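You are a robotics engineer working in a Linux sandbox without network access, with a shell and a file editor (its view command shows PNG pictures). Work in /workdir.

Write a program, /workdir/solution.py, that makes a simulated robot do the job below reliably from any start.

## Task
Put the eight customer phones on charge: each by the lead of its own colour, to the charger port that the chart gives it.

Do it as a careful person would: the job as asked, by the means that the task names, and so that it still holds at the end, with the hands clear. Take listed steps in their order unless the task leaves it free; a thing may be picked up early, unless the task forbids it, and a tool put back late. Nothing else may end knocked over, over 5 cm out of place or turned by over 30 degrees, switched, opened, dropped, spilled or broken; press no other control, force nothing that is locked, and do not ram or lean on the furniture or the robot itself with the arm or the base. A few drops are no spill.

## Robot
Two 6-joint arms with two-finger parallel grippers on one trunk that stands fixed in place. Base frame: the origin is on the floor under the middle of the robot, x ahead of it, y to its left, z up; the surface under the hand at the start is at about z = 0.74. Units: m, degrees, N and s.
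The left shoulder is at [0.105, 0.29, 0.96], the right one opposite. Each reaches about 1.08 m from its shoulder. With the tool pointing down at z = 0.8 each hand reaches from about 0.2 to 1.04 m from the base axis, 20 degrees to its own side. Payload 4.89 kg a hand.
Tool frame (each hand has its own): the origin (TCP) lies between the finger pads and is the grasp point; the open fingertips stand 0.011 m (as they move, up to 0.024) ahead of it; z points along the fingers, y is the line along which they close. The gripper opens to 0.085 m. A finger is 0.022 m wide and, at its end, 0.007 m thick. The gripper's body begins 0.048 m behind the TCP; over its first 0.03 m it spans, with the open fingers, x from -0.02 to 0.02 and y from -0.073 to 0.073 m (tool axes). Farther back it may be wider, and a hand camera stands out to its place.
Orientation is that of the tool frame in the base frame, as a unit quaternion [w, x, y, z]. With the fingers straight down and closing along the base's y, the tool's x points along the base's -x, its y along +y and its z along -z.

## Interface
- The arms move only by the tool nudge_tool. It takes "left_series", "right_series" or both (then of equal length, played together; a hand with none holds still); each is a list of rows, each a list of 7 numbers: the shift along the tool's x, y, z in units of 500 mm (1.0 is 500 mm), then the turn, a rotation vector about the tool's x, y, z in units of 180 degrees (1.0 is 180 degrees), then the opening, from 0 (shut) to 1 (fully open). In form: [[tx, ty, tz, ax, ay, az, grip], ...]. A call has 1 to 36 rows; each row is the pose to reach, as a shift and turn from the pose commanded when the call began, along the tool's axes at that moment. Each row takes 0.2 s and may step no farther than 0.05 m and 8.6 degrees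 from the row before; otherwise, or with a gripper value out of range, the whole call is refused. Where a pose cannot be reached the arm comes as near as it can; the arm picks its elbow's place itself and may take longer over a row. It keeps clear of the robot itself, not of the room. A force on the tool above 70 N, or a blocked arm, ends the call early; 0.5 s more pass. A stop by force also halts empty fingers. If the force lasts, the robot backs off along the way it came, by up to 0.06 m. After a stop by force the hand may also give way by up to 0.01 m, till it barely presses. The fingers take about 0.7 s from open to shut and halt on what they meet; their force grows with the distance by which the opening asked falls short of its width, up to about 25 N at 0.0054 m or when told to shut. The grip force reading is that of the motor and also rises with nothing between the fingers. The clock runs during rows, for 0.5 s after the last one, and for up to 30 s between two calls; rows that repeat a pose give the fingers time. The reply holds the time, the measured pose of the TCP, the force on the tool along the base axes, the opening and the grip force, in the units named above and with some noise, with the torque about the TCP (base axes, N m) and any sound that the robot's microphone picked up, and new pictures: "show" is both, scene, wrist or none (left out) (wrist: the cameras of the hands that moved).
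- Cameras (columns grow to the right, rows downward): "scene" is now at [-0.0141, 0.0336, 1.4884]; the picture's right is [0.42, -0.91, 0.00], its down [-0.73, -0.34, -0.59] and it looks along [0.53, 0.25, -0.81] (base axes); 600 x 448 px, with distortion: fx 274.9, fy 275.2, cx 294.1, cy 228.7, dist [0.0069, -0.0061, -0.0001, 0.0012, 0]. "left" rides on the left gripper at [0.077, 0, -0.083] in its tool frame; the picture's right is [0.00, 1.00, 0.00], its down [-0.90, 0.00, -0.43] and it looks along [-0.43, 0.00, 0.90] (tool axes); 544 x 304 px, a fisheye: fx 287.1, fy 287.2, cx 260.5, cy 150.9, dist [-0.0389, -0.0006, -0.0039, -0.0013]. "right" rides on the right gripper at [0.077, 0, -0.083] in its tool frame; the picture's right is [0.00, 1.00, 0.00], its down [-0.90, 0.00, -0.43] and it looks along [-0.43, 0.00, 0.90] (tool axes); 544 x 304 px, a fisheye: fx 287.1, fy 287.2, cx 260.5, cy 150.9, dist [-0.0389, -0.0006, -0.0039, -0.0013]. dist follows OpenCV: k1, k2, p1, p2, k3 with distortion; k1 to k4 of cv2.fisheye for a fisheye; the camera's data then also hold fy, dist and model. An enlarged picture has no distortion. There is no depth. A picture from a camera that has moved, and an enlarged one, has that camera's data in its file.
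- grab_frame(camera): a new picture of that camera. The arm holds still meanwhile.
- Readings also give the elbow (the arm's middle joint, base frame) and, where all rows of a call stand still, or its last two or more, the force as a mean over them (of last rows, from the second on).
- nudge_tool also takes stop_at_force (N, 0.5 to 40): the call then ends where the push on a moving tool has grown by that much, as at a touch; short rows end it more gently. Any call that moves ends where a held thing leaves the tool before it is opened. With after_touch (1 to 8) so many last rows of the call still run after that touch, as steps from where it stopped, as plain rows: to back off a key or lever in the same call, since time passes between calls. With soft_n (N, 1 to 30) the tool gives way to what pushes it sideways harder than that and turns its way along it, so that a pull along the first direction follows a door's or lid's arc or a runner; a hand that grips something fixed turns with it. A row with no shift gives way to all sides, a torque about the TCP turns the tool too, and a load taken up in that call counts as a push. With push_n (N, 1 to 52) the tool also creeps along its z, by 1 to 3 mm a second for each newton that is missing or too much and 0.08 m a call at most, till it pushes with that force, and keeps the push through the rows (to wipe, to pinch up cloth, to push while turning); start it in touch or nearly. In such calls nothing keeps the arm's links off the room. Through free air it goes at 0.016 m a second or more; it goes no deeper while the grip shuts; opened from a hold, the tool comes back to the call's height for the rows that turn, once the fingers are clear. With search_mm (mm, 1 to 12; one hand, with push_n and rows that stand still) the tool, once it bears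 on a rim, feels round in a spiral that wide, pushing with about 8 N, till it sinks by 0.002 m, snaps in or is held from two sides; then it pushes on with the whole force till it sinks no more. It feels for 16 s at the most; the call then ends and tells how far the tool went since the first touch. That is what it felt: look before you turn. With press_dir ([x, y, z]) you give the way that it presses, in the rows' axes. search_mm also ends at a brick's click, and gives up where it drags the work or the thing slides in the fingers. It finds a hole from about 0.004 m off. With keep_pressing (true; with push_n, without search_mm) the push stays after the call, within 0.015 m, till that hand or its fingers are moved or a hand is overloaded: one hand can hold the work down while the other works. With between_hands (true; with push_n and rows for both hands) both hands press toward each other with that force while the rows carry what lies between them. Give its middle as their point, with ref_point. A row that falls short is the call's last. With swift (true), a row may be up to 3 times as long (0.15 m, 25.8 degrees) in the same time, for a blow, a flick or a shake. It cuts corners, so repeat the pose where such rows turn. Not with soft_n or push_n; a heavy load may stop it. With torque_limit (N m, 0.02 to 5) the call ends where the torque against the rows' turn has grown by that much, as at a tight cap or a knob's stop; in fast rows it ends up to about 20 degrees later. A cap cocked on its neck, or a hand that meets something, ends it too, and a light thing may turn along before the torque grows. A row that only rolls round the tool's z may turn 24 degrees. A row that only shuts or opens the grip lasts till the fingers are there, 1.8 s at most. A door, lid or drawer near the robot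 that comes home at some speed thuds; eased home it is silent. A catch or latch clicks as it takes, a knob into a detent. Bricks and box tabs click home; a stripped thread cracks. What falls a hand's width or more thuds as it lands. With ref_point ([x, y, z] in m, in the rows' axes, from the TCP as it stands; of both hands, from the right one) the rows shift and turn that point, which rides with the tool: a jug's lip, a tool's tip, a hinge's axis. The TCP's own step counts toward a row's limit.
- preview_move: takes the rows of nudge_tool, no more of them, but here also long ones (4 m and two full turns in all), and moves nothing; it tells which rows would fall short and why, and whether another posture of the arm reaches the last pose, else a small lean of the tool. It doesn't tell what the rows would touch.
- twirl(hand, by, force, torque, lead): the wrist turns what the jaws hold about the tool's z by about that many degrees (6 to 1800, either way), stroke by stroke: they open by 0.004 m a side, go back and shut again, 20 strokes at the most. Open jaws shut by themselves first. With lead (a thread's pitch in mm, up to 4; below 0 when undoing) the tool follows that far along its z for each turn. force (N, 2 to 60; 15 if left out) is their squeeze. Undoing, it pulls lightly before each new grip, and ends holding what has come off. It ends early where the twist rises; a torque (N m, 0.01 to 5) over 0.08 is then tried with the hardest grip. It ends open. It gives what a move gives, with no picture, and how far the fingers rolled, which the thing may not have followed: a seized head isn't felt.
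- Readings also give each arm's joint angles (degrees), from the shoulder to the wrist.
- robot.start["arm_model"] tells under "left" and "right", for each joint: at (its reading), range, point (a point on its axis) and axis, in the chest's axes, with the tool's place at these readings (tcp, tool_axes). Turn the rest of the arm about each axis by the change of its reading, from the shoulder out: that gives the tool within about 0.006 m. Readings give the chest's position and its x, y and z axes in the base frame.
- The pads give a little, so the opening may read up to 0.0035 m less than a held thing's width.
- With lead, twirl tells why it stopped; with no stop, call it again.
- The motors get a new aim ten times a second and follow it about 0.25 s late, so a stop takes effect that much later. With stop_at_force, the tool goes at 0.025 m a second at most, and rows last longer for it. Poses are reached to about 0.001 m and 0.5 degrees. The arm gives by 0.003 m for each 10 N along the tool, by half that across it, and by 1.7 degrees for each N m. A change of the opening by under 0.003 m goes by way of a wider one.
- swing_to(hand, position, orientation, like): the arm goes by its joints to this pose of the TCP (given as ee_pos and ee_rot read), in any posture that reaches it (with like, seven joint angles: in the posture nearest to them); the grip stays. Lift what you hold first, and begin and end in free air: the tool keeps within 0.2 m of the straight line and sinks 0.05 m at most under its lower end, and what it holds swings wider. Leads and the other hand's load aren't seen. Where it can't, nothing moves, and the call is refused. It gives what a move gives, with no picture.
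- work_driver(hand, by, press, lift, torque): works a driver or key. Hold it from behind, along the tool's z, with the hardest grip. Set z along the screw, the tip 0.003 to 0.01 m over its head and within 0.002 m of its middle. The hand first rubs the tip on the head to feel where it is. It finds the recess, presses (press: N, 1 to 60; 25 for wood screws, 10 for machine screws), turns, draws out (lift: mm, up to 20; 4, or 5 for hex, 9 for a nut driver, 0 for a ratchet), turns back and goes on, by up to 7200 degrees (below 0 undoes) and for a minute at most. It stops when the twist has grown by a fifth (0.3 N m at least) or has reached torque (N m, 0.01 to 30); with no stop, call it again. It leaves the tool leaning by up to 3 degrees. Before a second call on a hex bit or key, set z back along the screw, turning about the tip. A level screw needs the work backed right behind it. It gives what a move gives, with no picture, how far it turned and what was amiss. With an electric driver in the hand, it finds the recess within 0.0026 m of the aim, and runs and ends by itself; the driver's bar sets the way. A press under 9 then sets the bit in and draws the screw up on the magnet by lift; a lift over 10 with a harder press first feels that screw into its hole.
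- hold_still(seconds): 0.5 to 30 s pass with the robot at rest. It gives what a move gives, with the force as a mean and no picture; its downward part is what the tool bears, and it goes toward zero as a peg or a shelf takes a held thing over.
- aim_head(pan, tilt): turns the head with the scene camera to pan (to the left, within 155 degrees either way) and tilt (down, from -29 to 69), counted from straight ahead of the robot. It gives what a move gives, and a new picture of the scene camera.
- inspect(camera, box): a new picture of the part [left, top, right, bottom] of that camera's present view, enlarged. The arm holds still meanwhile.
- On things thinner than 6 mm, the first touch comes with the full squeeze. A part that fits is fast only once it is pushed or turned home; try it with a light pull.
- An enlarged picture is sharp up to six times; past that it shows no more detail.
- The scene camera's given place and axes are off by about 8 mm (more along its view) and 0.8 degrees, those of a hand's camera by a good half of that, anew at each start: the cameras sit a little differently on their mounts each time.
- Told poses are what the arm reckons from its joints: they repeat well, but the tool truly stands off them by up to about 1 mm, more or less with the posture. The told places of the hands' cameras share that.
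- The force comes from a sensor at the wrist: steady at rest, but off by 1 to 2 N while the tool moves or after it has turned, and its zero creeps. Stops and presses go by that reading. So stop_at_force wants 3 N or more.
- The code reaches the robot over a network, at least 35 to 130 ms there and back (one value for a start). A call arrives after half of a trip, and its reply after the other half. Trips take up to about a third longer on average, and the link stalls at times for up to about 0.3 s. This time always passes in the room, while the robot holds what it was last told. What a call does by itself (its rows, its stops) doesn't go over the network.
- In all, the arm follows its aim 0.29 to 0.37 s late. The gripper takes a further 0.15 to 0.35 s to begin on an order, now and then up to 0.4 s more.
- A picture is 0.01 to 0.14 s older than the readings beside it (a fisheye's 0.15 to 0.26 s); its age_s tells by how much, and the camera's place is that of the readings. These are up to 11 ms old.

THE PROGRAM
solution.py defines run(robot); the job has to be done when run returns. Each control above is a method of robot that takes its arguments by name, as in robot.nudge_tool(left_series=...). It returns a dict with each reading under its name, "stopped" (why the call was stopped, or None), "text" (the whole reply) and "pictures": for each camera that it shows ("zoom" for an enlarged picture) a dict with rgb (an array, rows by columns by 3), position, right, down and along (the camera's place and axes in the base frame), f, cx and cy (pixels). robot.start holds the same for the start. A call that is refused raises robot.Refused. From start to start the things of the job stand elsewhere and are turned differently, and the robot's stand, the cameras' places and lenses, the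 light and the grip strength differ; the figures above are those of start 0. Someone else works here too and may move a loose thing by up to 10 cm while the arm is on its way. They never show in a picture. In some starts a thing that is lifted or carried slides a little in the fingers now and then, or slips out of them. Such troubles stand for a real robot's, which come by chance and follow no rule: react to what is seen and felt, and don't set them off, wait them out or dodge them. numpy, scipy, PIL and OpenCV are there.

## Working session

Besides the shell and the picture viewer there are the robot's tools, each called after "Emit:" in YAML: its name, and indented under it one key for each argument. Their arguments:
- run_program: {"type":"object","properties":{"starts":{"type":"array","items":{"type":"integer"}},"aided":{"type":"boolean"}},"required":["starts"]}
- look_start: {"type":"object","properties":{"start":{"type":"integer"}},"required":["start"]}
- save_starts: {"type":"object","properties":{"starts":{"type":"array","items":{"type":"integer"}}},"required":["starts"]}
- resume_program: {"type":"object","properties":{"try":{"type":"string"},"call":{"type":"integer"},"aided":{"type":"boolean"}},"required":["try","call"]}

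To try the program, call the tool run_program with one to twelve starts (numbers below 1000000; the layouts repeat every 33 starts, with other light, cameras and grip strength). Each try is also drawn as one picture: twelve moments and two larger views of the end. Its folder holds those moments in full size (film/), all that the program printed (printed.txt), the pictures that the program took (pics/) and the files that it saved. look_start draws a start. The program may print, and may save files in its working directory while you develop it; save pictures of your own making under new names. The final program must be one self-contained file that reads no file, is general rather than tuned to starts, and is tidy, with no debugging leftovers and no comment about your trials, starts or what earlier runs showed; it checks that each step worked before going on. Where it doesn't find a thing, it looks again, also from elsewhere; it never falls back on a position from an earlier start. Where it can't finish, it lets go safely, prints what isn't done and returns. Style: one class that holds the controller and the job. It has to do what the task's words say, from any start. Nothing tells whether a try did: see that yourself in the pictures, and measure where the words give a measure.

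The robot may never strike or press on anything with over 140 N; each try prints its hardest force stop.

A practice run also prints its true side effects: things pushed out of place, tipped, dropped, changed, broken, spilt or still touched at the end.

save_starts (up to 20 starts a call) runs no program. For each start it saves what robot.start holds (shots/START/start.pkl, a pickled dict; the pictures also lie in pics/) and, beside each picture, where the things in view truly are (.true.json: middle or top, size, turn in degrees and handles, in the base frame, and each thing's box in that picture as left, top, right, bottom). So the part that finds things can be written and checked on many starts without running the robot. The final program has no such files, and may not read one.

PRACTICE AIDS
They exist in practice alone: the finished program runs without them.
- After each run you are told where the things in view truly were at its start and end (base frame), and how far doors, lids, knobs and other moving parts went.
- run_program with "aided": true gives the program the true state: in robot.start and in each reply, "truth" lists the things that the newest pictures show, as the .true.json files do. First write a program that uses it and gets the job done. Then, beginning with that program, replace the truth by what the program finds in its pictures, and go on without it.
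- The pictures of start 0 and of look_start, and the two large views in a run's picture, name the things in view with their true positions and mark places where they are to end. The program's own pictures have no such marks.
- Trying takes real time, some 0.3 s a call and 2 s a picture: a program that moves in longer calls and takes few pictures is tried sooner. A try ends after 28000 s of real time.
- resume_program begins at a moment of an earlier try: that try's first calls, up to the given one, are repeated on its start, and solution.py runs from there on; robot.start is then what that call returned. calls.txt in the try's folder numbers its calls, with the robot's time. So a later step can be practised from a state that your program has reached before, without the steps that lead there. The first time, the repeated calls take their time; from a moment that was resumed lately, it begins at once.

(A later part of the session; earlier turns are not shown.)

```bash
cd /workdir; wc -l src/*; cat src/e_main.py | head -480
```

```text
  248 src/a_geom.py
  170 src/b_vis.py
  287 src/c_plug.py
   96 src/d_grip.py
  906 src/e_main.py
   76 src/z_dev.py
 1783 total
class PhoneCharger:
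    """The robot's controller and the job. Poses are in the station's frame unless named told."""

    def __init__(self, robot):
        self.robot, self.reading = robot, robot.start
        self.lenses = dict(robot.start["pictures"])
        self.random = np.random.default_rng(0)
        self.table = colour_table()
        self.aim = {hand: self.told(hand) for hand in HANDS}
        self.opening = dict.fromkeys(HANDS, FULL_OPENING)
        self.mount = {camera: np.eye(4) for camera in (*HANDS, "scene")}
        self.station = dict(self.mount)
        self.hand, self.calibrated, self.held = "left", [], None
        self.ends, self.surveys, self.pops = [], [], 0
        self.troubles = RuntimeError, ValueError, cv2.error, robot.Refused

    # ------------------------------------------------------------ moving

    def call(self, control, **arguments):
        """Uses a control of the robot, and listens for plugs that come out."""
        reply = getattr(self.robot, control)(**arguments)
        self.pops += "pop" in re.findall(r"\w+", reply["text"])
        return reply

    def told(self, hand):
        w, x, y, z = self.reading[hand + "_ee_rot"]
        return pose(self.reading[hand + "_ee_pos"], Rotation.from_quat([x, y, z, w]).as_matrix())

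    def tool(self, hand=None):
        hand = hand or self.hand
        return np.linalg.inv(self.station[hand]) @ self.told(hand)

    def joints(self, hand, frames):
        return inverse(hand, self.station[hand] @ frames)

    def width(self):
        return self.reading[self.hand + "_gripper_width"]

    def force(self):
        return np.array(self.reading[self.hand + "_wrist_force"])

    def play(self, frames, opening=None, **options):
        """Takes the working hand through these poses, one a row. Tells why it stopped, if it did."""
        hand = self.hand
        if opening is not None:
            self.opening[hand] = opening
        frames = self.station[hand] @ np.array(frames)
        for part in np.array_split(frames, -(-len(frames) // 36)):
            steps = np.linalg.inv(self.aim[hand]) @ part
            rows = np.c_[steps[:, :3, 3] / 0.5,
                         Rotation.from_matrix(steps[:, :3, :3]).as_rotvec() / np.pi,
                         np.full(len(part), self.opening[hand] / FULL_OPENING)]
            self.reading = self.call("nudge_tool", **{hand + "_series": rows.tolist()}, **options)
            told = self.told(hand)
            distance, angle = apart(part[-1], told)
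            followed = distance < 0.8 * MM and angle < 0.6 or "stop_at_force" in options
            self.aim[hand] = part[-1] if followed and not self.reading["stopped"] else told
            if self.reading["stopped"]:
                return self.reading["stopped"]
        return None

    def glide(self, *goals, step=0.03, opening=None, **options):
        """A short move along straight lines."""
        frames = [np.linalg.inv(self.station[self.hand]) @ self.aim[self.hand]]
        for goal in goals:
            distance, angle = apart(frames[-1], goal)
            count = int(np.ceil(max(distance / step, angle / 6, 1)))
            share, start = np.arange(1, count + 1)[:, None] / count, frames[-1]
            turn = Rotation.from_matrix(start[:3, :3].T @ goal[:3, :3]).as_rotvec()
            frames += list(start @ twist(share * np.append(into(start, goal[:3, 3]), turn)))
        return self.play(frames[1:], opening, **options)

    def set_fingers(self, opening):
        self.play([np.linalg.inv(self.station[self.hand]) @ self.aim[self.hand]], opening)

    def phones(self):
        kinds = [COLOURS[end.colour] for end in self.ends if end.name == "phone"]
        return [box_at(slot, kind.half, 0.006, 0, kind.height)
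                for slot, kind in zip(SLOTS, kinds or [COLOURS["blue"]] * 8)]

    def seated_plugs(self):
        """Boxes round the seated plugs, each with the stiff first stretch of its cable."""
        return [box_at(end.socket, *abs(end.seats[0, :2, 1:3]) @ [end.shape.width, end.shape.thick] / 2,
                       0, end.shape.length + SLEEVE.length + 0.012) for end in self.ends if end.seated]

    def loops(self, sway=0.0):
        """Boxes in which the cables of finished leads arch; they tend to sway to the left."""
        return [(-0.01 - sway / 5, 0.12 + sway / 2.5, min(end.socket[1], end.other.socket[1]) - sway / 10,
                 max(end.socket[1], end.other.socket[1]) + sway, 0.0, 0.215 + sway / 2)
                for end in self.ends if end.seated and end.name == "phone"]

    def room(self, hand, frames, opening, shy=False):
        """For tool poses: the room to spare (negative: it collides), and how deep in the loops.

        A shy hand keeps its fingers and camera out of the loops altogether. Each degree past a
        joint's limit counts as 2 mm.
        """
        joints = self.joints(hand, frames)
        excess = np.degrees(np.maximum(JOINT_LOW - joints, joints - JOINT_HIGH).max(-1))
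        within = excess < 10
        room, tangle = np.full(within.shape, -1.0), np.zeros(within.shape)
        if not within.any():
            return room, tangle
        station, balls, other = self.station[hand], tool_balls(opening), HANDS[hand == "left"]
        tool = carried(frames[within], balls[:, :3])
        arm, arm_radii = arm_balls(hand, joints[within])
        arm = into(station, arm)
        moving = np.concatenate([tool[:, 12:], arm[:, :18]], 1)
        radii = np.append(balls[12:, 3] + 2 * MM, arm_radii[:18] + 0.01)
        rest = self.told(other) if hand == self.hand else pose(PARKED[other], FINGERS_DOWN)
        others, other_radii = arm_balls(other, inverse(other, rest))
        others = into(station, np.vstack([others, out_of(rest, balls[12:, :3])]))
        boxes = [DESK, *WALLS, *FURNITURE, *self.phones(), *self.seated_plugs()]
        hooks = balls[:, 2] > -0.12
        room[within] = np.min([
            (box_distance(tool[:, hooks], shy * self.loops()) - balls[hooks, 3]).min(1),
            np.where(excess[within] > 0, -2 * MM * excess[within], 1),
            (box_distance(tool[:, :12], boxes[1:]) - balls[:12, 3]).min(1),
            tool[:, :12, 2].min(1), (box_distance(moving, boxes) - radii).min(1),
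            (box_distance(out_of(station, moving), TRUNK) - radii).min(1),
            ball_distance(moving, radii + 0.02, others, np.append(other_radii, balls[12:, 3])),
            ball_distance(moving[:, :-10], radii[:-10], arm[:, 18:], arm_radii[18:]),
            ball_distance(tool, balls[:, 3] + 0.01, arm[:, 8:15], arm_radii[8:15])], 0)
        tangle[within] = np.maximum(balls[:, 3] - box_distance(tool, self.loops(0.05)), 0).max(1)
        return room, tangle

    def effort(self, hand, frames, start=None):
        """How far the joints are from the start, in radians."""
        start = self.tool(hand) if start is None else start
        return np.nan_to_num(np.linalg.norm(
            self.joints(hand, frames) - self.joints(hand, start), axis=-1), nan=99)

    def leg(self, start, goal):
        """Poses along a straight line, turning as they would if the joints ran evenly."""
        ends = self.joints(self.hand, np.array([start, goal]))
        count = int(max(apart(start, goal)[0] / 0.011, np.linalg.norm(ends[1] - ends[0]) / 0.03)) + 2
        turns = self.station[self.hand][:3, :3].T @ forward(
            self.hand, np.linspace(*ends, count))[:, :3, :3]
        return pose(np.linspace(start[:3, 3], goal[:3, 3], count), turns)[1:]

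    def route(self, start, stops, goal, opening):
        """The cost and poses of a free way by these places; the tool leans there as it must."""
        hand, places = self.hand, [start[:3, 3]]
        for stop in (*stops, goal[:3, 3]):
            pieces = int(np.linalg.norm(stop - places[-1]) / 0.15) + 1 if stops else 1
            places += list(np.linspace(places[-1], stop, pieces + 1)[1:])
        direct = self.leg(start, goal)[:, :3, :3]
        bearing, lean = grid(range(0, 360, 45), (20, 40, 65)).T
        leans = np.vstack([[np.eye(3)], turned(bearing, lean) @ turned(-bearing)])
        turns = (leans[:, None] @ direct[np.linspace(0, len(direct) - 1, 6).astype(int)])
        layers = [start[None], *(pose(p, turns.reshape(-1, 3, 3)) for p in places[1:-1]), goal[None]]
        joints = [np.nan_to_num(self.joints(hand, layer)) for layer in layers]
        tolls = []
        for k in range(1, len(layers)):
            room, tangle = self.room(hand, layers[k], opening)
            barred = (room < 0) & (k < len(layers) - 1)
            tolls.append(np.where(barred, np.inf, 150 * np.maximum(0.03 - room, 0) + 100 * tangle)
                         + ((joints[k - 1][:, None] - joints[k]) ** 2).sum(-1)
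                         / (np.linalg.norm(places[k] - places[k - 1]) + 0.1))
        least = np.full(len(tolls), -MM)
        least[-1] += np.clip(self.room(hand, goal[None], opening)[0][0], -3 * MM, 0)
        least[0] = min(least[0], self.room(hand, start[None], opening)[0][0] - MM)
        for _ in range(8):
            total, before = np.zeros(1), []
            for toll in tolls:
                before.append((total[:, None] + toll).argmin(0))
                total = (total[:, None] + toll).min(0)
            if np.isinf(total[0]):
                break
            picks = [0]
            for links in reversed(before):
                picks.insert(0, links[picks[0]])
            legs = [self.leg(layers[k][picks[k]], layers[k + 1][picks[k + 1]])
                    for k in range(len(tolls))]
            rooms = [self.room(hand, leg, opening) for leg in legs]
            blocked = [k for k, (room, _) in enumerate(rooms) if room.min() < least[k]]
            if not blocked:
                room, tangle = np.hstack(rooms)
                return len(room) + 300 * (np.maximum(0.012 - room, 0) + tangle).sum(), legs
            for k in blocked:
                near = [np.linalg.norm(joints[j] - joints[j][picks[j]], axis=1) < 0.45
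                        for j in (k, k + 1)]
                tolls[k][np.ix_(*near)] = np.inf
        return np.inf, None

    def travel(self, goal, ways=None, opening=None, step=0.047):
        """Moves the working hand by the best of the given ways, or else over what is in its way."""
        start = self.tool()
        if ways is None:
            ways = [[]] + [[np.append(frame[:2, 3], height) for frame in (start, goal)
                            if frame[2, 3] < height] for height in (0.12, 0.3, 0.42)]
            ways.append([(start[:3, 3] + goal[:3, 3]) / 2])
        wide = opening or self.width()
        cost, legs = np.inf, None
        for stops in ways:
            if cost > 1.5 * len(self.leg(start, goal)) + 15:
                cost, legs = min((cost, legs), self.route(start, stops, goal, wide), key=lambda r: r[0])
        if legs is None:
            raise RuntimeError("no free way for the arm")
        rows, last = [start], start
        for leg in legs:
            for frame in leg:
                distance, angle = apart(rows[-1], frame)
                if distance > step or angle > 7.8:
                    rows.append(last)
                last = frame
            rows.append(last)
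        stopped = self.play([*rows[1:], goal], opening)
        if stopped or apart(self.tool(), goal)[0] > 0.012:
            raise RuntimeError(f"the arm did not arrive ({stopped or 'it fell short'})")

    def park(self):
        rest = np.linalg.inv(self.station[self.hand]) @ pose(PARKED[self.hand], FINGERS_DOWN)
        if apart(self.tool(), rest)[0] > 0.02:
            self.travel(rest)

    def use(self, hand):
        """Makes this the working hand, with the other one parked."""
        if hand != self.hand:
            self.park()
            self.hand = hand

    # ------------------------------------------------------------ looking

    def look(self, point, radius, camera=None):
        """An enlarged picture of the surroundings of a point."""
        camera = camera or self.hand
        lens, station = self.lenses[camera], self.station[camera]
        eye = view_of(lens).told
        if camera in HANDS:
            eye = self.told(camera) @ pose(HAND_CAMERA, HAND_CAMERA_AXES)
        ray = into(eye @ self.mount[camera], out_of(station, point))
        size = np.array(lens["rgb"].shape[1::-1])
        half = int(np.clip(lens["f"] * np.arctan(radius / np.linalg.norm(ray)), 45, size[1] / 2))
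        corner = np.clip(lens_pixel(lens, ray), half, size - half).astype(int) - half
        reply = self.call("inspect", camera=camera, box=np.append(corner, corner + 2 * half).tolist())
        view = view_of(reply["pictures"]["zoom"])
        view.frame = np.linalg.inv(station) @ view.told @ self.mount[camera]
        return view

    def look_at_desk(self, point, radius):
        """A picture in which the leads' colours are labelled."""
        view = self.look(point, radius)
        solids = [box_corners(box) for box in FURNITURE + self.phones() + self.seated_plugs()]
        solids += [out_of(self.tool(), grid([-0.012, 0.012], [side * self.width() / 2, side * (
            self.width() / 2 + 0.009)], [-0.04, finger_reach(self.width())])) for side in (-1, 1)]
        view.hidden = hidden_pixels(view, solids) | beyond_desk(view)
        view.colours = label_colours(view, self.table)
        view.labels = view.colours * ~view.hidden
        return view

    def viewpoint(self, hand, point, sights, distance, field, then=None):
        """The cost and tool pose of the handiest view of a point along one of these lines."""
        count = 4000
        yaw, bearing = self.random.uniform(-180, 180, (2, count))
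        rots = (turned(bearing, 65 * self.random.random(count)) @ turned(yaw) @ FINGERS_DOWN)
        for k, near in enumerate((self.tool(hand), self.tool(hand) if then is None else then)):
            rots[k::6] = near[:3, :3] @ Rotation.from_rotvec(
                self.random.normal(0, 0.12, rots[k::6, 0].shape)).as_matrix()
        sights = sights[self.random.integers(len(sights), size=count)]
        rays = (sights[:, None] @ rots)[:, 0]
        seen = (abs(rays[:, 0] + 0.3) < field[0]) & (abs(rays[:, 1]) < field[1]) & (rays[:, 2] > 0)
        frames = pose(point - distance * sights - rots @ HAND_CAMERA, rots)[seen]
        room, tangle = self.room(hand, frames, FULL_OPENING, shy=True)
        cost = self.effort(hand, frames) + 40 * tangle + np.where(room < 0.008, np.inf, 0)
        if then is not None:
            cost += 1.2 * self.effort(hand, frames, then)
        return cost.min(), frames[cost.argmin()]

    def sights(self, least, most, bearing=(-180, 180)):
        """Random lines of sight that slant from the vertical by so many degrees."""
        return turned(self.random.uniform(*bearing, 200), -self.random.uniform(least, most, 200)) @ -UP

    def survey(self, spot, radius=0.17):
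        """Pictures a part of the desk from above and remembers it."""
        options = []
        for hand, slant in product(self.calibrated, (8, 20, 35)):
            cost, frame = self.viewpoint(hand, spot, self.sights(0, slant), 0.4, (0.05, 0.2))
            options.append((cost + slant / 8 + 8 * (hand != self.hand), hand, frame))
        cost, hand, frame = min(options, key=lambda option: option[0])
        if np.isinf(cost):
            return None
        self.use(hand)
        self.travel(frame, opening=FULL_OPENING)
        view = self.look_at_desk(spot, radius)
        view.spot = spot
        self.surveys = [view] + [old for old in self.surveys if np.linalg.norm(old.spot - spot) > 0.04]
        return view

    def clutter(self, points, label):
        """For points on the desk: 1 where another lead was last seen, 0 where it was bare."""
        clutter, unseen = np.full(points.shape[:-1], 0.15), np.ones(points.shape[:-1], bool)
        loose = [end.label for end in self.ends if not end.seated and end.label != label]
        for view in self.surveys:
            pixels = project(view, points * [1, 1, 0])
            shown = unseen & (sample((~view.hidden).astype(np.float32), pixels) > 0.5)
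            taken = cv2.morphologyEx(np.isin(view.labels, loose).astype(np.float32),
                                     cv2.MORPH_OPEN, np.ones((2, 2)))
            clutter[shown] = sample(cv2.dilate(taken, np.ones((19, 19))), pixels)[shown]
            unseen &= ~shown
        clutter[box_distance(points, FURNITURE + WALLS) < 0.005] = 2.0
        return clutter + np.maximum(DESK[0] + 0.05 - points[..., 0], 0) / 0.01

    def find_station(self):
        """Places the station roughly with the head's camera, turning the head if need be."""
        for head in (None, (20, 48), (0, 45), (35, 50)):
            if head:
                self.aim_head(*head)
            station, likeness = find_station(view_of(self.lenses["scene"]))
            if likeness > 0.72:
                self.station = dict.fromkeys(self.station, station)
                return
        raise RuntimeError("the charging station is not in sight")

    def aim_head(self, pan, tilt):
        self.reading = self.call("aim_head", pan=float(pan), tilt=float(tilt))
        self.lenses["scene"] = self.reading["pictures"]["scene"]

    def calibrate(self):
        """Fixes the station and the camera's mount for the working hand, by the charger's lamps."""
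        hand, sightings = self.hand, []
        side = 1 if hand == "left" else -1
        wide = [(0, 0.36, 0.17, (0, 15), (-180, 180)), (0, 0.42, 0.2, (10, 30), (-60, 60))]
        close = [(0.06, 0.16, 0.05, (48, 58), (-15, 15)), (0.05, 0.19, 0.06, (35, 45), (50, 75)),
                 (0.06, 0.21, 0.06, (0, 15), (-180, 180)), (0.02, 0.19, 0.06, (30, 45), (-70, -30))]
        for k, (along, distance, radius, slant, bearing) in enumerate(2 * wide + 2 * close):
            if (k < 4) == bool(sightings):
                continue
            point = LAMPS.mean(0) + [0, side * along, 0]
            cost, frame = self.viewpoint(hand, point, self.sights(*slant, bearing), distance,
                                         (0.06, 0.2))
            if np.isinf(cost):
                continue
            self.travel(frame, opening=FULL_OPENING)
            view, station = self.look(point, radius), self.station[hand]
            view.frame = station @ view.frame
            pixels = find_lamps(view, station[2, 3] + LAMPS[0, 2])
            if not sightings:
                station = match_lamp_row(view, pixels, station)
            if station is None or len(match_lamps(view, pixels, station)[0]) < 2:
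                continue
            sightings.append((view, *match_lamps(view, pixels, station)))
            self.station[hand], self.mount[hand], miss = adjust(sightings, station)
            if len(sightings) > 4 and miss < 0.3:
                self.calibrated.append(hand)
                for camera in self.station.keys() - self.calibrated:
                    self.station[camera] = self.station[hand]
                return
        raise RuntimeError("the charger's lamps were not made out")

    def read_colours(self, points, radius):
        """The colours of the chart's icons or of the phones, seen from the head."""
        for turn in (0, 12, -12):
            ray = out_of(self.station["scene"], points.mean(0)) - self.lenses["scene"]["position"]
            if turn or unit(ray) @ self.lenses["scene"]["along"] < 0.9:
                self.aim_head(np.degrees(np.arctan2(ray[1], ray[0])) + turn,
                              np.degrees(np.arcsin(-unit(ray)[2])))
            names, mismatch = name_colours(self.look(points.mean(0), radius, "scene"), points, 0.025)
            if mismatch < 0.45:
                return names
        raise RuntimeError("the colours of the chart or the phones were not made out")

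    def read_job(self):
        """Lists both ends of each lead with their sockets, from the left phone to the right."""
        self.ends, chart = [], self.read_colours(ICONS, 0.2)
        for slot, colour in zip(SLOTS, self.read_colours(SLOTS + [-0.028, 0, 0.12], 0.17)):
            kind, label = COLOURS[colour], list(COLOURS).index(colour) + 1
            pair = [Record(colour=colour, label=label, name=name, socket=socket, seated=None,
                           shape=Record(**vars(PLUGS[plug]), pale=colour == "white"), near=None,
                           laid=None,
                           seats=pose(socket, turned(np.array(yaws), 90)))
                    for name, plug, socket, yaws in (
                        ("charger", "usb", PORTS[chart.index(colour)], (0, 180)),
                        ("phone", kind.plug, slot + kind.height * UP,
                         (90, 270) if kind.plug == "flat" else range(0, 360, 15)))]
            pair[0].other, pair[1].other = pair[1], pair[0]
            self.ends += pair

    def sightings_of(self, end, views):
        """The two likeliest poses of this plug or, if that is loose too, of the lead's other one."""
        found = []
        for view in views:
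            spotted = {e.name: [] if e.seated else spot_plugs(view, e.label, e.shape, self.random)
                       for e in (end, end.other)}
            for which in (end, end.other):
                for likeness, plug in spotted[which.name]:
                    doubtful = any(
                        rival > likeness + (0.08 if which.name == "phone" else -0.08)
                        and apart(plug, other)[0] < 0.012 for rival, other in spotted[which.other.name])
                    if likeness > 0.72:
                        found.append((likeness - 0.3 * doubtful - 0.15 * (which is not end), which, plug))
        return [sighting[1:] for sighting in sorted(found, key=lambda sighting: -sighting[0])[:2]]

    def search(self, end):
        """Yields new pictures of where the lead may lie; with the places it covers, if it is central."""
        near, old = end.near, [view.spot for view in self.surveys]
        trace = max((trace_lead(view, end.label) for view in self.surveys), key=len, default=[])
        if near is None and len(trace):
            near = trace.mean(0)
        likely = end.socket * [1, 2, 0] if near is None else near * [1, 1, 0]
        spots = sorted(SEARCH_SPOTS, key=lambda spot: np.linalg.norm(spot - likely) + 0.3 * any(
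            near is None and np.allclose(spot, seen) for seen in old))
        for spot in spots if near is None else [likely, *spots]:
            if end.other.seated and np.linalg.norm((spot - end.other.socket)[:2]) > 0.3:
                continue
            for _ in range(2):
                view = self.survey(spot)
                if view is None:
                    break
                trace = [] if end.other.seated else trace_lead(view, end.label)
                middle = np.mean(trace, 0) * [1, 1, 0] if len(trace) else spot
                central, spot = np.linalg.norm(middle - spot) < 0.05, middle
                yield view, trace if central else []
                if central:
                    break

    # ------------------------------------------------------------ taking plugs up

    def approach(self, end, held):
        """For each way round: the tool's pose over the socket and with the plug home."""
        home = end.seats @ np.linalg.inv(held)[..., None, :, :]
        back, height = (0.012, 0.19 - end.socket[2]) if end.name == "phone" else (0.025, 0.03)
        return shifted(home, back * unit(home[..., :3, 2] * [-1, -1, 0]) + height * UP), home

    def seat_costs(self, hand, end, held, width):
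        """What it costs to plug in with such a hold, for each way round."""
        before, home = self.approach(end, held)
        room, tangle = self.room(hand, np.array([before, home, backed_off(home)]), width + 0.008)
        lean = unit(home[..., :3, 2] * [1, 1, 0])
        awkward = 4 * (1 - lean[..., 0]) if end.name == "charger" else 2 * (1 - lean[..., 1])
        lack = np.maximum(-room.min(0) / MM, 0)
        return np.where(lack > 5, np.inf, 8 * lack + awkward + 20 * tangle.mean(0))

    def choose_grip(self, end, plug, views=(), swivels=(0, 15, 30, 40, 50, 60)):
        """The best grip on a lying plug; direct if it can be plugged in with that grip."""
        best = None
        for swivel in sorted({*swivels, *(-swivel for swivel in swivels)}, key=abs):
            if best and best.cost < 8 + abs(swivel) / 10:
                break
            grips = grips_of(end.shape, plug, swivel)
            tools, holds = np.array([(grip.tool, grip.held) for grip in grips]).swapaxes(0, 1)
            width = max(grip.width for grip in grips)
            for hand in self.calibrated:
                room, tangle = self.room(hand, np.array([tools, hovering(tools)]), width + 0.014, True)
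                plugging = np.full(len(grips), np.inf)
                if not swivel and (end.name == "charger" or end.other.seated):
                    plugging = self.seat_costs(hand, end, holds, width).min(1)
                costs = (np.minimum(plugging, 7) + 0.5 * self.effort(hand, tools)
                         + 30 * tangle.max(0) + 2.5 * (hand != self.hand) + tightness(room.min(0)))
                for grip, cost, direct in zip(grips, costs, plugging < 7):
                    cost += (grip.flaw + abs(grip.slope - (40 if direct else 85)) / 25
                             + 1.5 * (direct and grip.side < 0))
                    if cost < (best.cost if best else np.inf):
                        crowd, gap = finger_gap(views, grip)
                        if not best or cost + 40 * crowd < best.cost:
                            best = Record(**vars(grip), cost=cost + 40 * crowd, crowd=crowd, end=end,
                                          opening=grip.width + 2 * gap, hand=hand, direct=direct)
        return best

    def line_up(self, end, plug):
        """Measures a plug from close by and ends hovering at it. Gives the grip, or None."""
        views, grip = [], self.choose_grip(end, plug)
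        for _ in range(4):
            if grip is None:
                return None
            if grip.hand != self.hand:
                views = []
            self.use(grip.hand)
            hover, middle = hovering(grip.tool), out_of(plug, [-end.shape.length / 2, 0, 0])
            if not views:
                across = np.cross(middle - out_of(hover, HAND_CAMERA), plug[:3, 0])
                sights = self.sights(5, 42)
                sights = sights[np.argsort(-abs(sights @ across))]
                for count, distance in ((60, 0.2), (100, 0.28)):
                    cost, frame = self.viewpoint(self.hand, middle, sights[:count], distance,
                                                 (0.17, 0.55), hover)
                    if np.isfinite(cost):
                        self.travel(frame, opening=grip.width + 0.024)
                        views.append(self.look_at_desk(middle, 0.04))
                        break
```

```bash
cd /workdir; sed -n 481,960p src/e_main.py
```

```text
            self.travel(hover, opening=grip.width + 0.014)
            views.append(self.look_at_desk(middle, grip.width / 2 + 0.026))
            plug, share = measure_plug(views[-3:], end.label, end.shape, plug, self.random)
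            if share < 0.55 or share < 0.8 and not end.other.seated and share < measure_plug(
                    views[-3:], end.label, end.other.shape, plug, self.random)[1]:
                return None
            grip = self.choose_grip(end, plug, views[-3:])
            if grip and grip.hand == self.hand:
                distance, angle = apart(hovering(grip.tool), hover)
                if distance < 0.02 and angle < 20:
                    return grip if grip.crowd < 0.12 else None
        return None

    def line_up_on_cable(self, end, view, trace):
        """Hovers at a free stretch of the lead's cable. Gives the grip, or None."""
        cable = Record(name="cable", colour=end.colour, label=end.label, shape=CABLE, other=end)
        grips = [self.choose_grip(cable, stretch, [view])
                 for stretch in straight_stretches(trace, self.random)[:15]]
        grip = min((grip for grip in grips if grip and grip.crowd < 0.05),
                   key=lambda grip: grip.cost - 200 * grip.opening, default=None)
        if grip:
            self.use(grip.hand)
            self.travel(hovering(grip.tool), opening=grip.opening)
        return grip

    def find_grip(self, end):
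        """Hovers at the plug, or else at the lead's other plug or its cable. None if it can't."""
        earlier = self.sightings_of(end, self.surveys) if end.near is None else []
        if end.laid is not None:
            earlier, end.laid = [(end, end.laid)], None
        for which, plug in earlier:
            if grip := self.line_up(which, plug):
                return grip
        tried = []
        for view, trace in self.search(end):
            for which, plug in self.sightings_of(end, [view]):
                if all(which is not other or apart(plug, old)[0] > 0.01 for other, old in tried):
                    tried.append((which, plug))
                    if grip := self.line_up(which, plug):
                        return grip
            if len(trace) and (grip := self.line_up_on_cable(end, view, trace)):
                return grip
        return None

    def holding(self):
        shape = self.held.end.shape
        return (max(shape.thick - 2.5 * MM, 0.8 * MM) < self.width()
                < max(shape.width, self.held.width) + 1.8 * MM)

    def close_on(self, grip):
        self.held = grip
        self.set_fingers(0.0)
        if not self.holding():
            raise RuntimeError("the fingers did not close on it")

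    def pick(self, grip):
        """Goes down from hovering and takes hold; for a cable, right down to the desk."""
        self.glide(shifted(grip.tool, 0.016 * UP), opening=grip.opening)
        before = self.force()
        self.glide(grip.tool, grip.tool, step=0.007)
        if self.force()[2] - before[2] > (6 if grip.direct else 11):
            raise RuntimeError("a finger came down on something")
        if grip.end.name == "cable":
            self.glide(shifted(grip.tool, -5 * MM * UP), step=MM, stop_at_force=3)
        self.close_on(grip)
        grip.held = squeezed(grip.end.shape, grip.held, self.width())
        grip.direct = grip.direct and self.seat_costs(self.hand, grip.end, grip.held, grip.width).min() < 20

    def draw_out(self):
        """Lifts the held plug out of its socket; a phone is leant so that its slot holds it back."""
        tool = self.tool()
        leant = shifted(tool, [0, np.copysign(5 * MM, tool[1, 2]) * (self.held.end.name == "phone"), 0])
        self.glide(leant, shifted(leant, 0.02 * UP), step=0.004)

    def unplug(self, end):
        """Draws a seated plug out with the grip that put it in."""
        grip = end.seated
        self.use(grip.hand)
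        self.travel(backed_off(grip.tool), opening=grip.width + 0.006)
        self.glide(grip.tool, grip.tool, step=0.01)
        self.close_on(grip)
        self.draw_out()
        if not self.pops:
            self.glide(grip.tool, step=0.003, stop_at_force=10)
            raise RuntimeError(f"its plug did not come out of the {end.name}")
        self.pops, end.seated, grip.direct = 0, None, False
        self.glide(shifted(grip.tool, [-0.08, 0, 0.05] if end.name == "charger" else 0.06 * UP))

    # ------------------------------------------------------------ carrying and laying out

    def carry(self, stops, goal):
        """Brings the held plug by these places to the goal, lifting a loose lead clear first."""
        if self.tool()[2, 3] < 0.05:
            self.glide(hovering(self.tool()), step=0.02)
        here = self.tool()[:3, 3]
        ways = [stops, [here + 0.04 * UP, *stops], [stop + 0.02 * UP for stop in stops]]
        if not self.held.end.other.seated:
            ways = []
            for height, wide in product((0.38, 0.33, 0.27), (0.24, 0.19)):
                way = [(min(here[0], 0.24), here[1])]
                if here[0] > -0.04:
                    side = np.copysign(wide, here[1])
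                    way += [(min(here[0], 0.2), side), (-0.1, side)]
                way = [np.append(place, height) for place in way]
                ways.append([here - 0.05 * self.tool()[:3, 2], *way, *stops])
        self.travel(goal, ways, step=0.035)
        if not self.holding():
            raise RuntimeError("it slipped out of the fingers")

    def overpass(self, end):
        """Places by which a lead's loose end rises to its socket, with the cable kept in front."""
        across = end.socket[1] - 0.012
        stops = [np.array([-0.11, (across + end.other.socket[1]) / 2, 0.2]),
                 np.array([-0.01, across, 0.25])]
        return stops if end.name == "phone" else stops[:1]

    def lying_places(self, count=2500):
        """Random ways to put the held plug down, the best first: costs, plug and tool poses.

        It is put down flat or, now and then if its cable twists it that way, on its edge.
        """
        grip, end, draw = self.held, self.held.end, self.random.uniform
        shape, tied = end.shape, end.other.seated
        places, yaw = draw((-0.25, -0.34, 0), (-0.08, 0.28, 0), (count, 3)), draw(0, 360, count)
        if tied:
            bearing = draw(155, 205, count)
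            places = end.other.socket * [1, 1, 0] + 0.22 * turned(bearing)[:, :, 0]
            yaw = bearing + draw(-20, 20, count)
        flat = grip.skew if shape.width == shape.thick else 180 * round(grip.skew / 180)
        rest = np.copysign(90, grip.skew - flat) * (abs(grip.skew - flat) > 30 and draw() < 0.5 * bool(tied))
        bank = rest + (grip.skew - flat - rest) * self.random.choice([0, 0, 0.33, 0.67, 1], count)
        plugs = pose(places + breadth(shape, bank + 90)[:, None] / 2 * UP, turned(yaw, 0, flat + bank))
        tools = plugs @ np.linalg.inv(grip.held)
        lowest = carried(tools, finger_corners(grip.width + 0.01))[..., 2].min(1)
        tools = shifted(tools, np.maximum(1.2 * MM - lowest, 0)[:, None] * UP)
        if end.name == "cable":
            plugs = pose(places, turned(yaw + 90))
        strip = grid(np.linspace(-0.08 if tied else -0.33, 0.02, 16), (-0.02, 0, 0.02), [0])
        cover = self.clutter(carried(plugs, strip), end.label).mean(1)
        room = self.room(self.hand, np.array([tools, hovering(tools)]), grip.width + 0.014, True)[0].min(0)
        costs = 20 * cover + self.effort(self.hand, tools) + abs(bank - rest) / 12
        return [(costs[k], plugs[k], tools[k]) for k in np.argsort(costs) if room[k] > 0]

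    def lay_out(self):
        """Puts the held lead down before the charger where it grips better, even if it rolls back."""
        grip, end, tied = self.held, self.held.end, self.held.end.other.seated
        wanted = end if tied or end.name == "charger" else end.other
        options = []
        for cost, plug, tool in self.lying_places()[:120:3]:
            lying = plug if wanted is end else plug @ pose([-0.32, 0, 0], turned(180))
            back = 0.9 * ((grip.skew - np.degrees(np.arctan2(*lying[2, 1:3])) + 90) % 180 - 90)
            after = [self.choose_grip(wanted, lying @ pose(rot=turned(roll=roll)), swivels=[0])
                     for roll in ((0, back) if tied and abs(back) > 15 else [0])]
            options.append((cost + np.mean([next_grip.cost if next_grip else 20 for next_grip in after]),
                            plug, tool, lying))
            if len(options) > 10 and min(option[0] for option in options) < cost + 3:
                break
        if not options:
            raise RuntimeError("there is no room to lay it out")
        _, plug, tool, lying = min(options, key=lambda option: option[0])
        stops = [tool[:3, 3] + 0.03 * UP]
        if not tied:
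            stops.insert(0, stops[0] + 0.3 * UP - 0.27 * plug[:3, 0])
        elif self.tool()[0, 3] > 0 and self.tool()[2, 3] > 0.1:
            stops = self.overpass(end)[::-1] + stops
        self.carry(stops, shifted(tool, 0.01 * UP))
        self.glide(tool, step=0.005)
        self.release(0.014, hovering(tool))
        wanted.near = (plug[:3, 3] + 2 * lying[:3, 3]) / 3
        wanted.laid = plug if end.name == "charger" else None

    def release(self, gap, away):
        self.set_fingers(self.held.width + gap)
        self.held = None
        self.glide(away, step=0.02)

    def withdraw(self):
        """Backs the open hand away wrist first, so that no cable stays hooked over it."""
        swings = twist(self.random.normal(0, 0.35, (400, 6)) * np.repeat([0, 1], 3))
        frames = self.tool() @ swings @ pose([0, 0, -0.08])
        room, tangle = self.room(self.hand, frames, self.width())
        costs = self.effort(self.hand, frames) + 30 * tangle + tightness(room - 0.01)
        with suppress(*self.troubles):
            self.travel(frames[costs.argmin()], [[]] if np.isfinite(costs.min()) else [])

    # ------------------------------------------------------------ plugging in

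    def landing(self, end):
        """The way from the port to a bare place where the loose end can be taken up again."""
        options, tied = [], Record(**{**vars(end.other), "other": Record(seated=True)})
        for bearing in range(140, 231, 10):
            plug = pose(end.socket * [1, 1, 0] + 5 * MM * UP, turned(bearing)) @ pose([0.2, 0, 0])
            spots = out_of(plug, grid(np.linspace(-0.06, 0.05, 8), np.linspace(-0.04, 0.04, 5), [0]))
            grip = self.choose_grip(tied, plug, swivels=[0])
            options.append((10 * self.clutter(spots, end.label).mean() + abs(bearing - 190) / 40
                            + (grip.cost if grip else 20) / 3, bearing))
        return turned(min(options)[1])[:, 0]

    def check_hold(self):
        """Measures again how the plug sits in the fingers, and tells whether it was made out."""
        if not self.holding():
            raise RuntimeError("it slipped out of the fingers")
        tool, grip, shape = self.tool(), self.held, self.held.end.shape
        grip.held = squeezed(shape, grip.held, self.width())
        guess = tool @ grip.held
        view = self.look(out_of(guess, [-shape.length / 2, 0, 0]), 0.028)
        view.pads = Record(tool=tool, gap=self.width())
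        rolled = shape.width > shape.thick and abs(grip.held[1, 2]) > 0.07
        across = 1 - 0.6 * abs(grip.held[1, 1:3])
        spread = np.array([1.5 * MM, *0.5 * MM * across, 0.12 if rolled else 0.04, *0.04 * across[::-1]])
        steps = np.diag([2.5 * MM, 2 * MM, 2 * MM, 0.2, 0.09, 0.09])[[3] * int(rolled) + [0, 1, 2, 4, 5]]
        changes = [0 * spread] + [way * step for far in (1, 2) for step in steps for way in (far, -far)]
        best = 0.0
        for k, change in enumerate(changes):
            plug, share = fit_plug([view], shape, about_middle(guess, shape, change), spread)
            share -= 0.04 * change.any()
            if share > max(best, 0.7):
                grip.held = np.linalg.inv(tool) @ plug
            best = max(best, share)
            if best > 0.85 and k >= 2 * rolled:
                break
        return best > 0.6

    def best_seat(self):
        """The handiest way round for the held plug, and the tool's pose over the socket."""
        grip, end = self.held, self.held.end
        before, home = self.approach(end, grip.held)
        costs = (self.seat_costs(self.hand, end, grip.held, grip.width)
                 + 0.4 * self.effort(self.hand, home))
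        if np.isinf(costs.min()) or into(grip.held, finger_corners(self.width()))[:, 0].max() > MM:
            raise RuntimeError("it has shifted in the fingers")
        return end.seats[costs.argmin()], before[costs.argmin()]

    def push_home(self, seat):
        """Feels for the socket with the held plug, pushes it in and tells whether it snapped.

        A phone rocks with a tip that is dragged across it, so that way it is tapped instead.
        """
        end, held = self.held.end, self.held.held
        tip, home = end.shape.tip[-1, 0], seat @ np.linalg.inv(held)
        above = shifted(home, (tip + 2.5 * MM) * UP)

        def height():
            return (self.tool() @ held)[2, 3] - seat[2, 3]

        def entered():
            return height() < tip - 2.5 * MM

        def risen():
            return shifted(self.tool(), (above - self.tool())[2, 3] * UP)

        def snapped():
            return "snap" in self.reading["text"] and height() < tip - MM

        def press(*way, force):
            self.glide(*way, shifted(way[-1], -(tip + 0.01) * UP), step=0.0016, stop_at_force=force)
            return snapped()

        self.glide(shifted(home, height() * UP), above, above, step=0.015)
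        aim = shifted(above, (above - self.tool())[:3, 3] * [0.8, 0.8, 0]
                      + 0.5 * MM * unit(home[:3, 2] * [1, 1, 0]))
        for across in (0, 1.8 * MM, -1.8 * MM) if end.name == "phone" else [0]:
            start = shifted(aim, [0, across, 0])
            if press(risen(), start, start, force=8):
                return True
            if not self.reading["stopped"]:
                break
            if entered() and press(self.tool(), force=25):
                return True
        else:
            start = shifted(aim, -1.5 * MM * UP)
            self.glide(risen(), aim, start, step=0.004)
            self.play([start] * 3, push_n=14 if end.name == "phone" else 18, search_mm=4,
                      press_dir=(-home[2, :3]).tolist())
            if snapped() or entered() and press(self.tool(), force=25):
                return True
        if entered():
            self.draw_out()
        else:
            self.glide(shifted(self.tool(), 0.008 * UP))
        return False

    def clear_socket(self, seat, before):
        """Brushes cables off the socket with the plug's tip, then looks whether a phone has moved."""
        end = self.held.end
        over = shifted(seat @ np.linalg.inv(self.held.held), (end.shape.tip[-1, 0] + 1.5 * MM) * UP)
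        strokes = shifted(over, [(0.016, 0, 0), (-0.016, 0, 0)])
        strokes = strokes[self.room(self.hand, strokes, self.width())[0] > -2 * MM]
        self.glide(over, *strokes, over, step=0.005, stop_at_force=8)
        self.glide(before, before, step=0.015)
        if end.name == "phone":
            place = spot_socket(self.look(end.socket, 0.025), end.socket, end.shape)
            if place is not None:
                end.seats[:, :3, 3] = place

    def insert(self):
        """Carries the held plug to its socket, plugs it in and lets go."""
        grip, end = self.held, self.held.end
        if end.other.seated:
            stops = self.overpass(end)
        else:
            outward, foot = self.landing(end), end.socket * [1, 1, 0]
            end.other.near = foot + 0.19 * outward
            stops = [foot + 0.29 * outward + 0.3 * UP, foot + 0.2 * outward + 0.165 * UP]
        self.carry(stops, self.best_seat()[1])
        for along in (0, 1.3 * MM, -1.3 * MM):
            if self.pops:
                raise RuntimeError("a plug was heard to come out")
            if not self.check_hold() and along:
                break
            seat, before = self.best_seat()
            if apart(before, self.tool())[1] > 20:
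                self.travel(before, [[]])
            if self.push_home(shifted(seat, [along, 0, 0])):
                end.seated, grip.tool = grip, self.tool()
                self.release(0.008, backed_off(grip.tool))
                self.withdraw()
                return
            self.clear_socket(seat, before)
        raise RuntimeError("its plug did not go into the socket")

    # ------------------------------------------------------------ the job

    def check_plugs(self):
        """Looks at the seated plugs from a few sides, and strikes off those that are not there."""
        for end in self.ends:
            end.seen = 0.0 if end.seated else 1.0
        views = 0
        for bearing in (35, -35, 55, -55, 20, -20):
            doubtful = [end for end in self.ends if end.seen < 0.75]
            if not doubtful or views > 2:
                break
            cost, frame = self.viewpoint(
                self.hand, np.mean([end.socket for end in doubtful], 0),
                self.sights(42, 58, (bearing - 8, bearing + 8)), 0.38, (0.1, 0.3))
            if np.isfinite(cost):
                self.travel(frame, opening=FULL_OPENING)
                view, views = None, views + 1
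                for end in doubtful:
                    if view is None or not in_picture(view, project(view, end.socket), 80):
                        view = self.look_at_desk(end.socket - [0, 0.04, 0], 0.13)
                    end.seen = max(end.seen, standing_share(view, end))
        for end in sorted(self.ends, key=lambda end: end.seen):
            if views > 1 and end.seen < (0.75 if self.pops > 0 else 0.1):
                print(f"The {end.colour} lead has come out of the {end.name}.")
                end.seated, end.near, self.pops = None, end.socket, self.pops - 1
        self.pops = 0

    def connect(self, pair):
        """Plugs one lead into the charger and then into its phone."""
        for _ in range(10):
            try:
                if self.pops:
                    self.check_plugs()
                end = next((end for end in pair if not end.seated), None)
                if end is None:
                    return
                if grip := self.find_grip(end):
                    self.pick(grip)
                elif end.other.seated:
                    self.unplug(end.other)
                else:
                    print(f"The {end.colour} lead was not found where it can be gripped.")
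                    return
                if self.held.direct:
                    self.insert()
                else:
                    self.lay_out()
            except self.troubles as trouble:
                print(f"The {pair[0].colour} lead: {trouble}.")
                for either in pair:
                    either.near = self.tool()[:3, 3]
                self.recover()

    def recover(self):
        """Puts down what the fingers still hold and gets them clear."""
        for _ in range(3):
            if self.held and self.width() > 0.8 * MM and self.tool()[2, 3] > 0.04:
                if not getattr(self.held.end, "seated", None):
                    with suppress(*self.troubles):
                        self.lay_out()
        with suppress(*self.troubles):
            if self.held:
                self.release(0.008, hovering(self.tool()))
            elif self.tool()[2, 3] < 0.25:
                self.glide(hovering(self.tool()))

    def prepare(self):
        """Finds the station and reads the job. The left hand can do it alone if it must."""
        self.calibrated = []
        self.find_station()
        for self.hand in HANDS[::-1]:
            self.park()
        self.read_job()
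        with suppress(*self.troubles):
            self.use("right")
            self.calibrate()
        self.use("left")
        self.calibrate()
        self.survey(SEARCH_SPOTS[2])

    def done(self):
        return self.ends and all(end.seated for end in self.ends) and not self.pops

    def run(self):
        for _ in range(4):
            try:
                if "left" not in self.calibrated:
                    self.prepare()
                for end in self.ends[::2]:
                    self.connect((end, end.other))
                self.check_plugs()
                self.park()
            except self.troubles as trouble:
                print(f"Trouble: {trouble}.")
                self.recover()
                continue
            if self.done():
                print("All eight phones are on charge.")
                return
        undone = [f"the {end.colour} lead to the {end.name}" for end in self.ends if not end.seated]
        print("Not done:", ", ".join(undone) or ("the last check" if self.ends else "all leads"))


def run(robot):
    PhoneCharger(robot).run()
```

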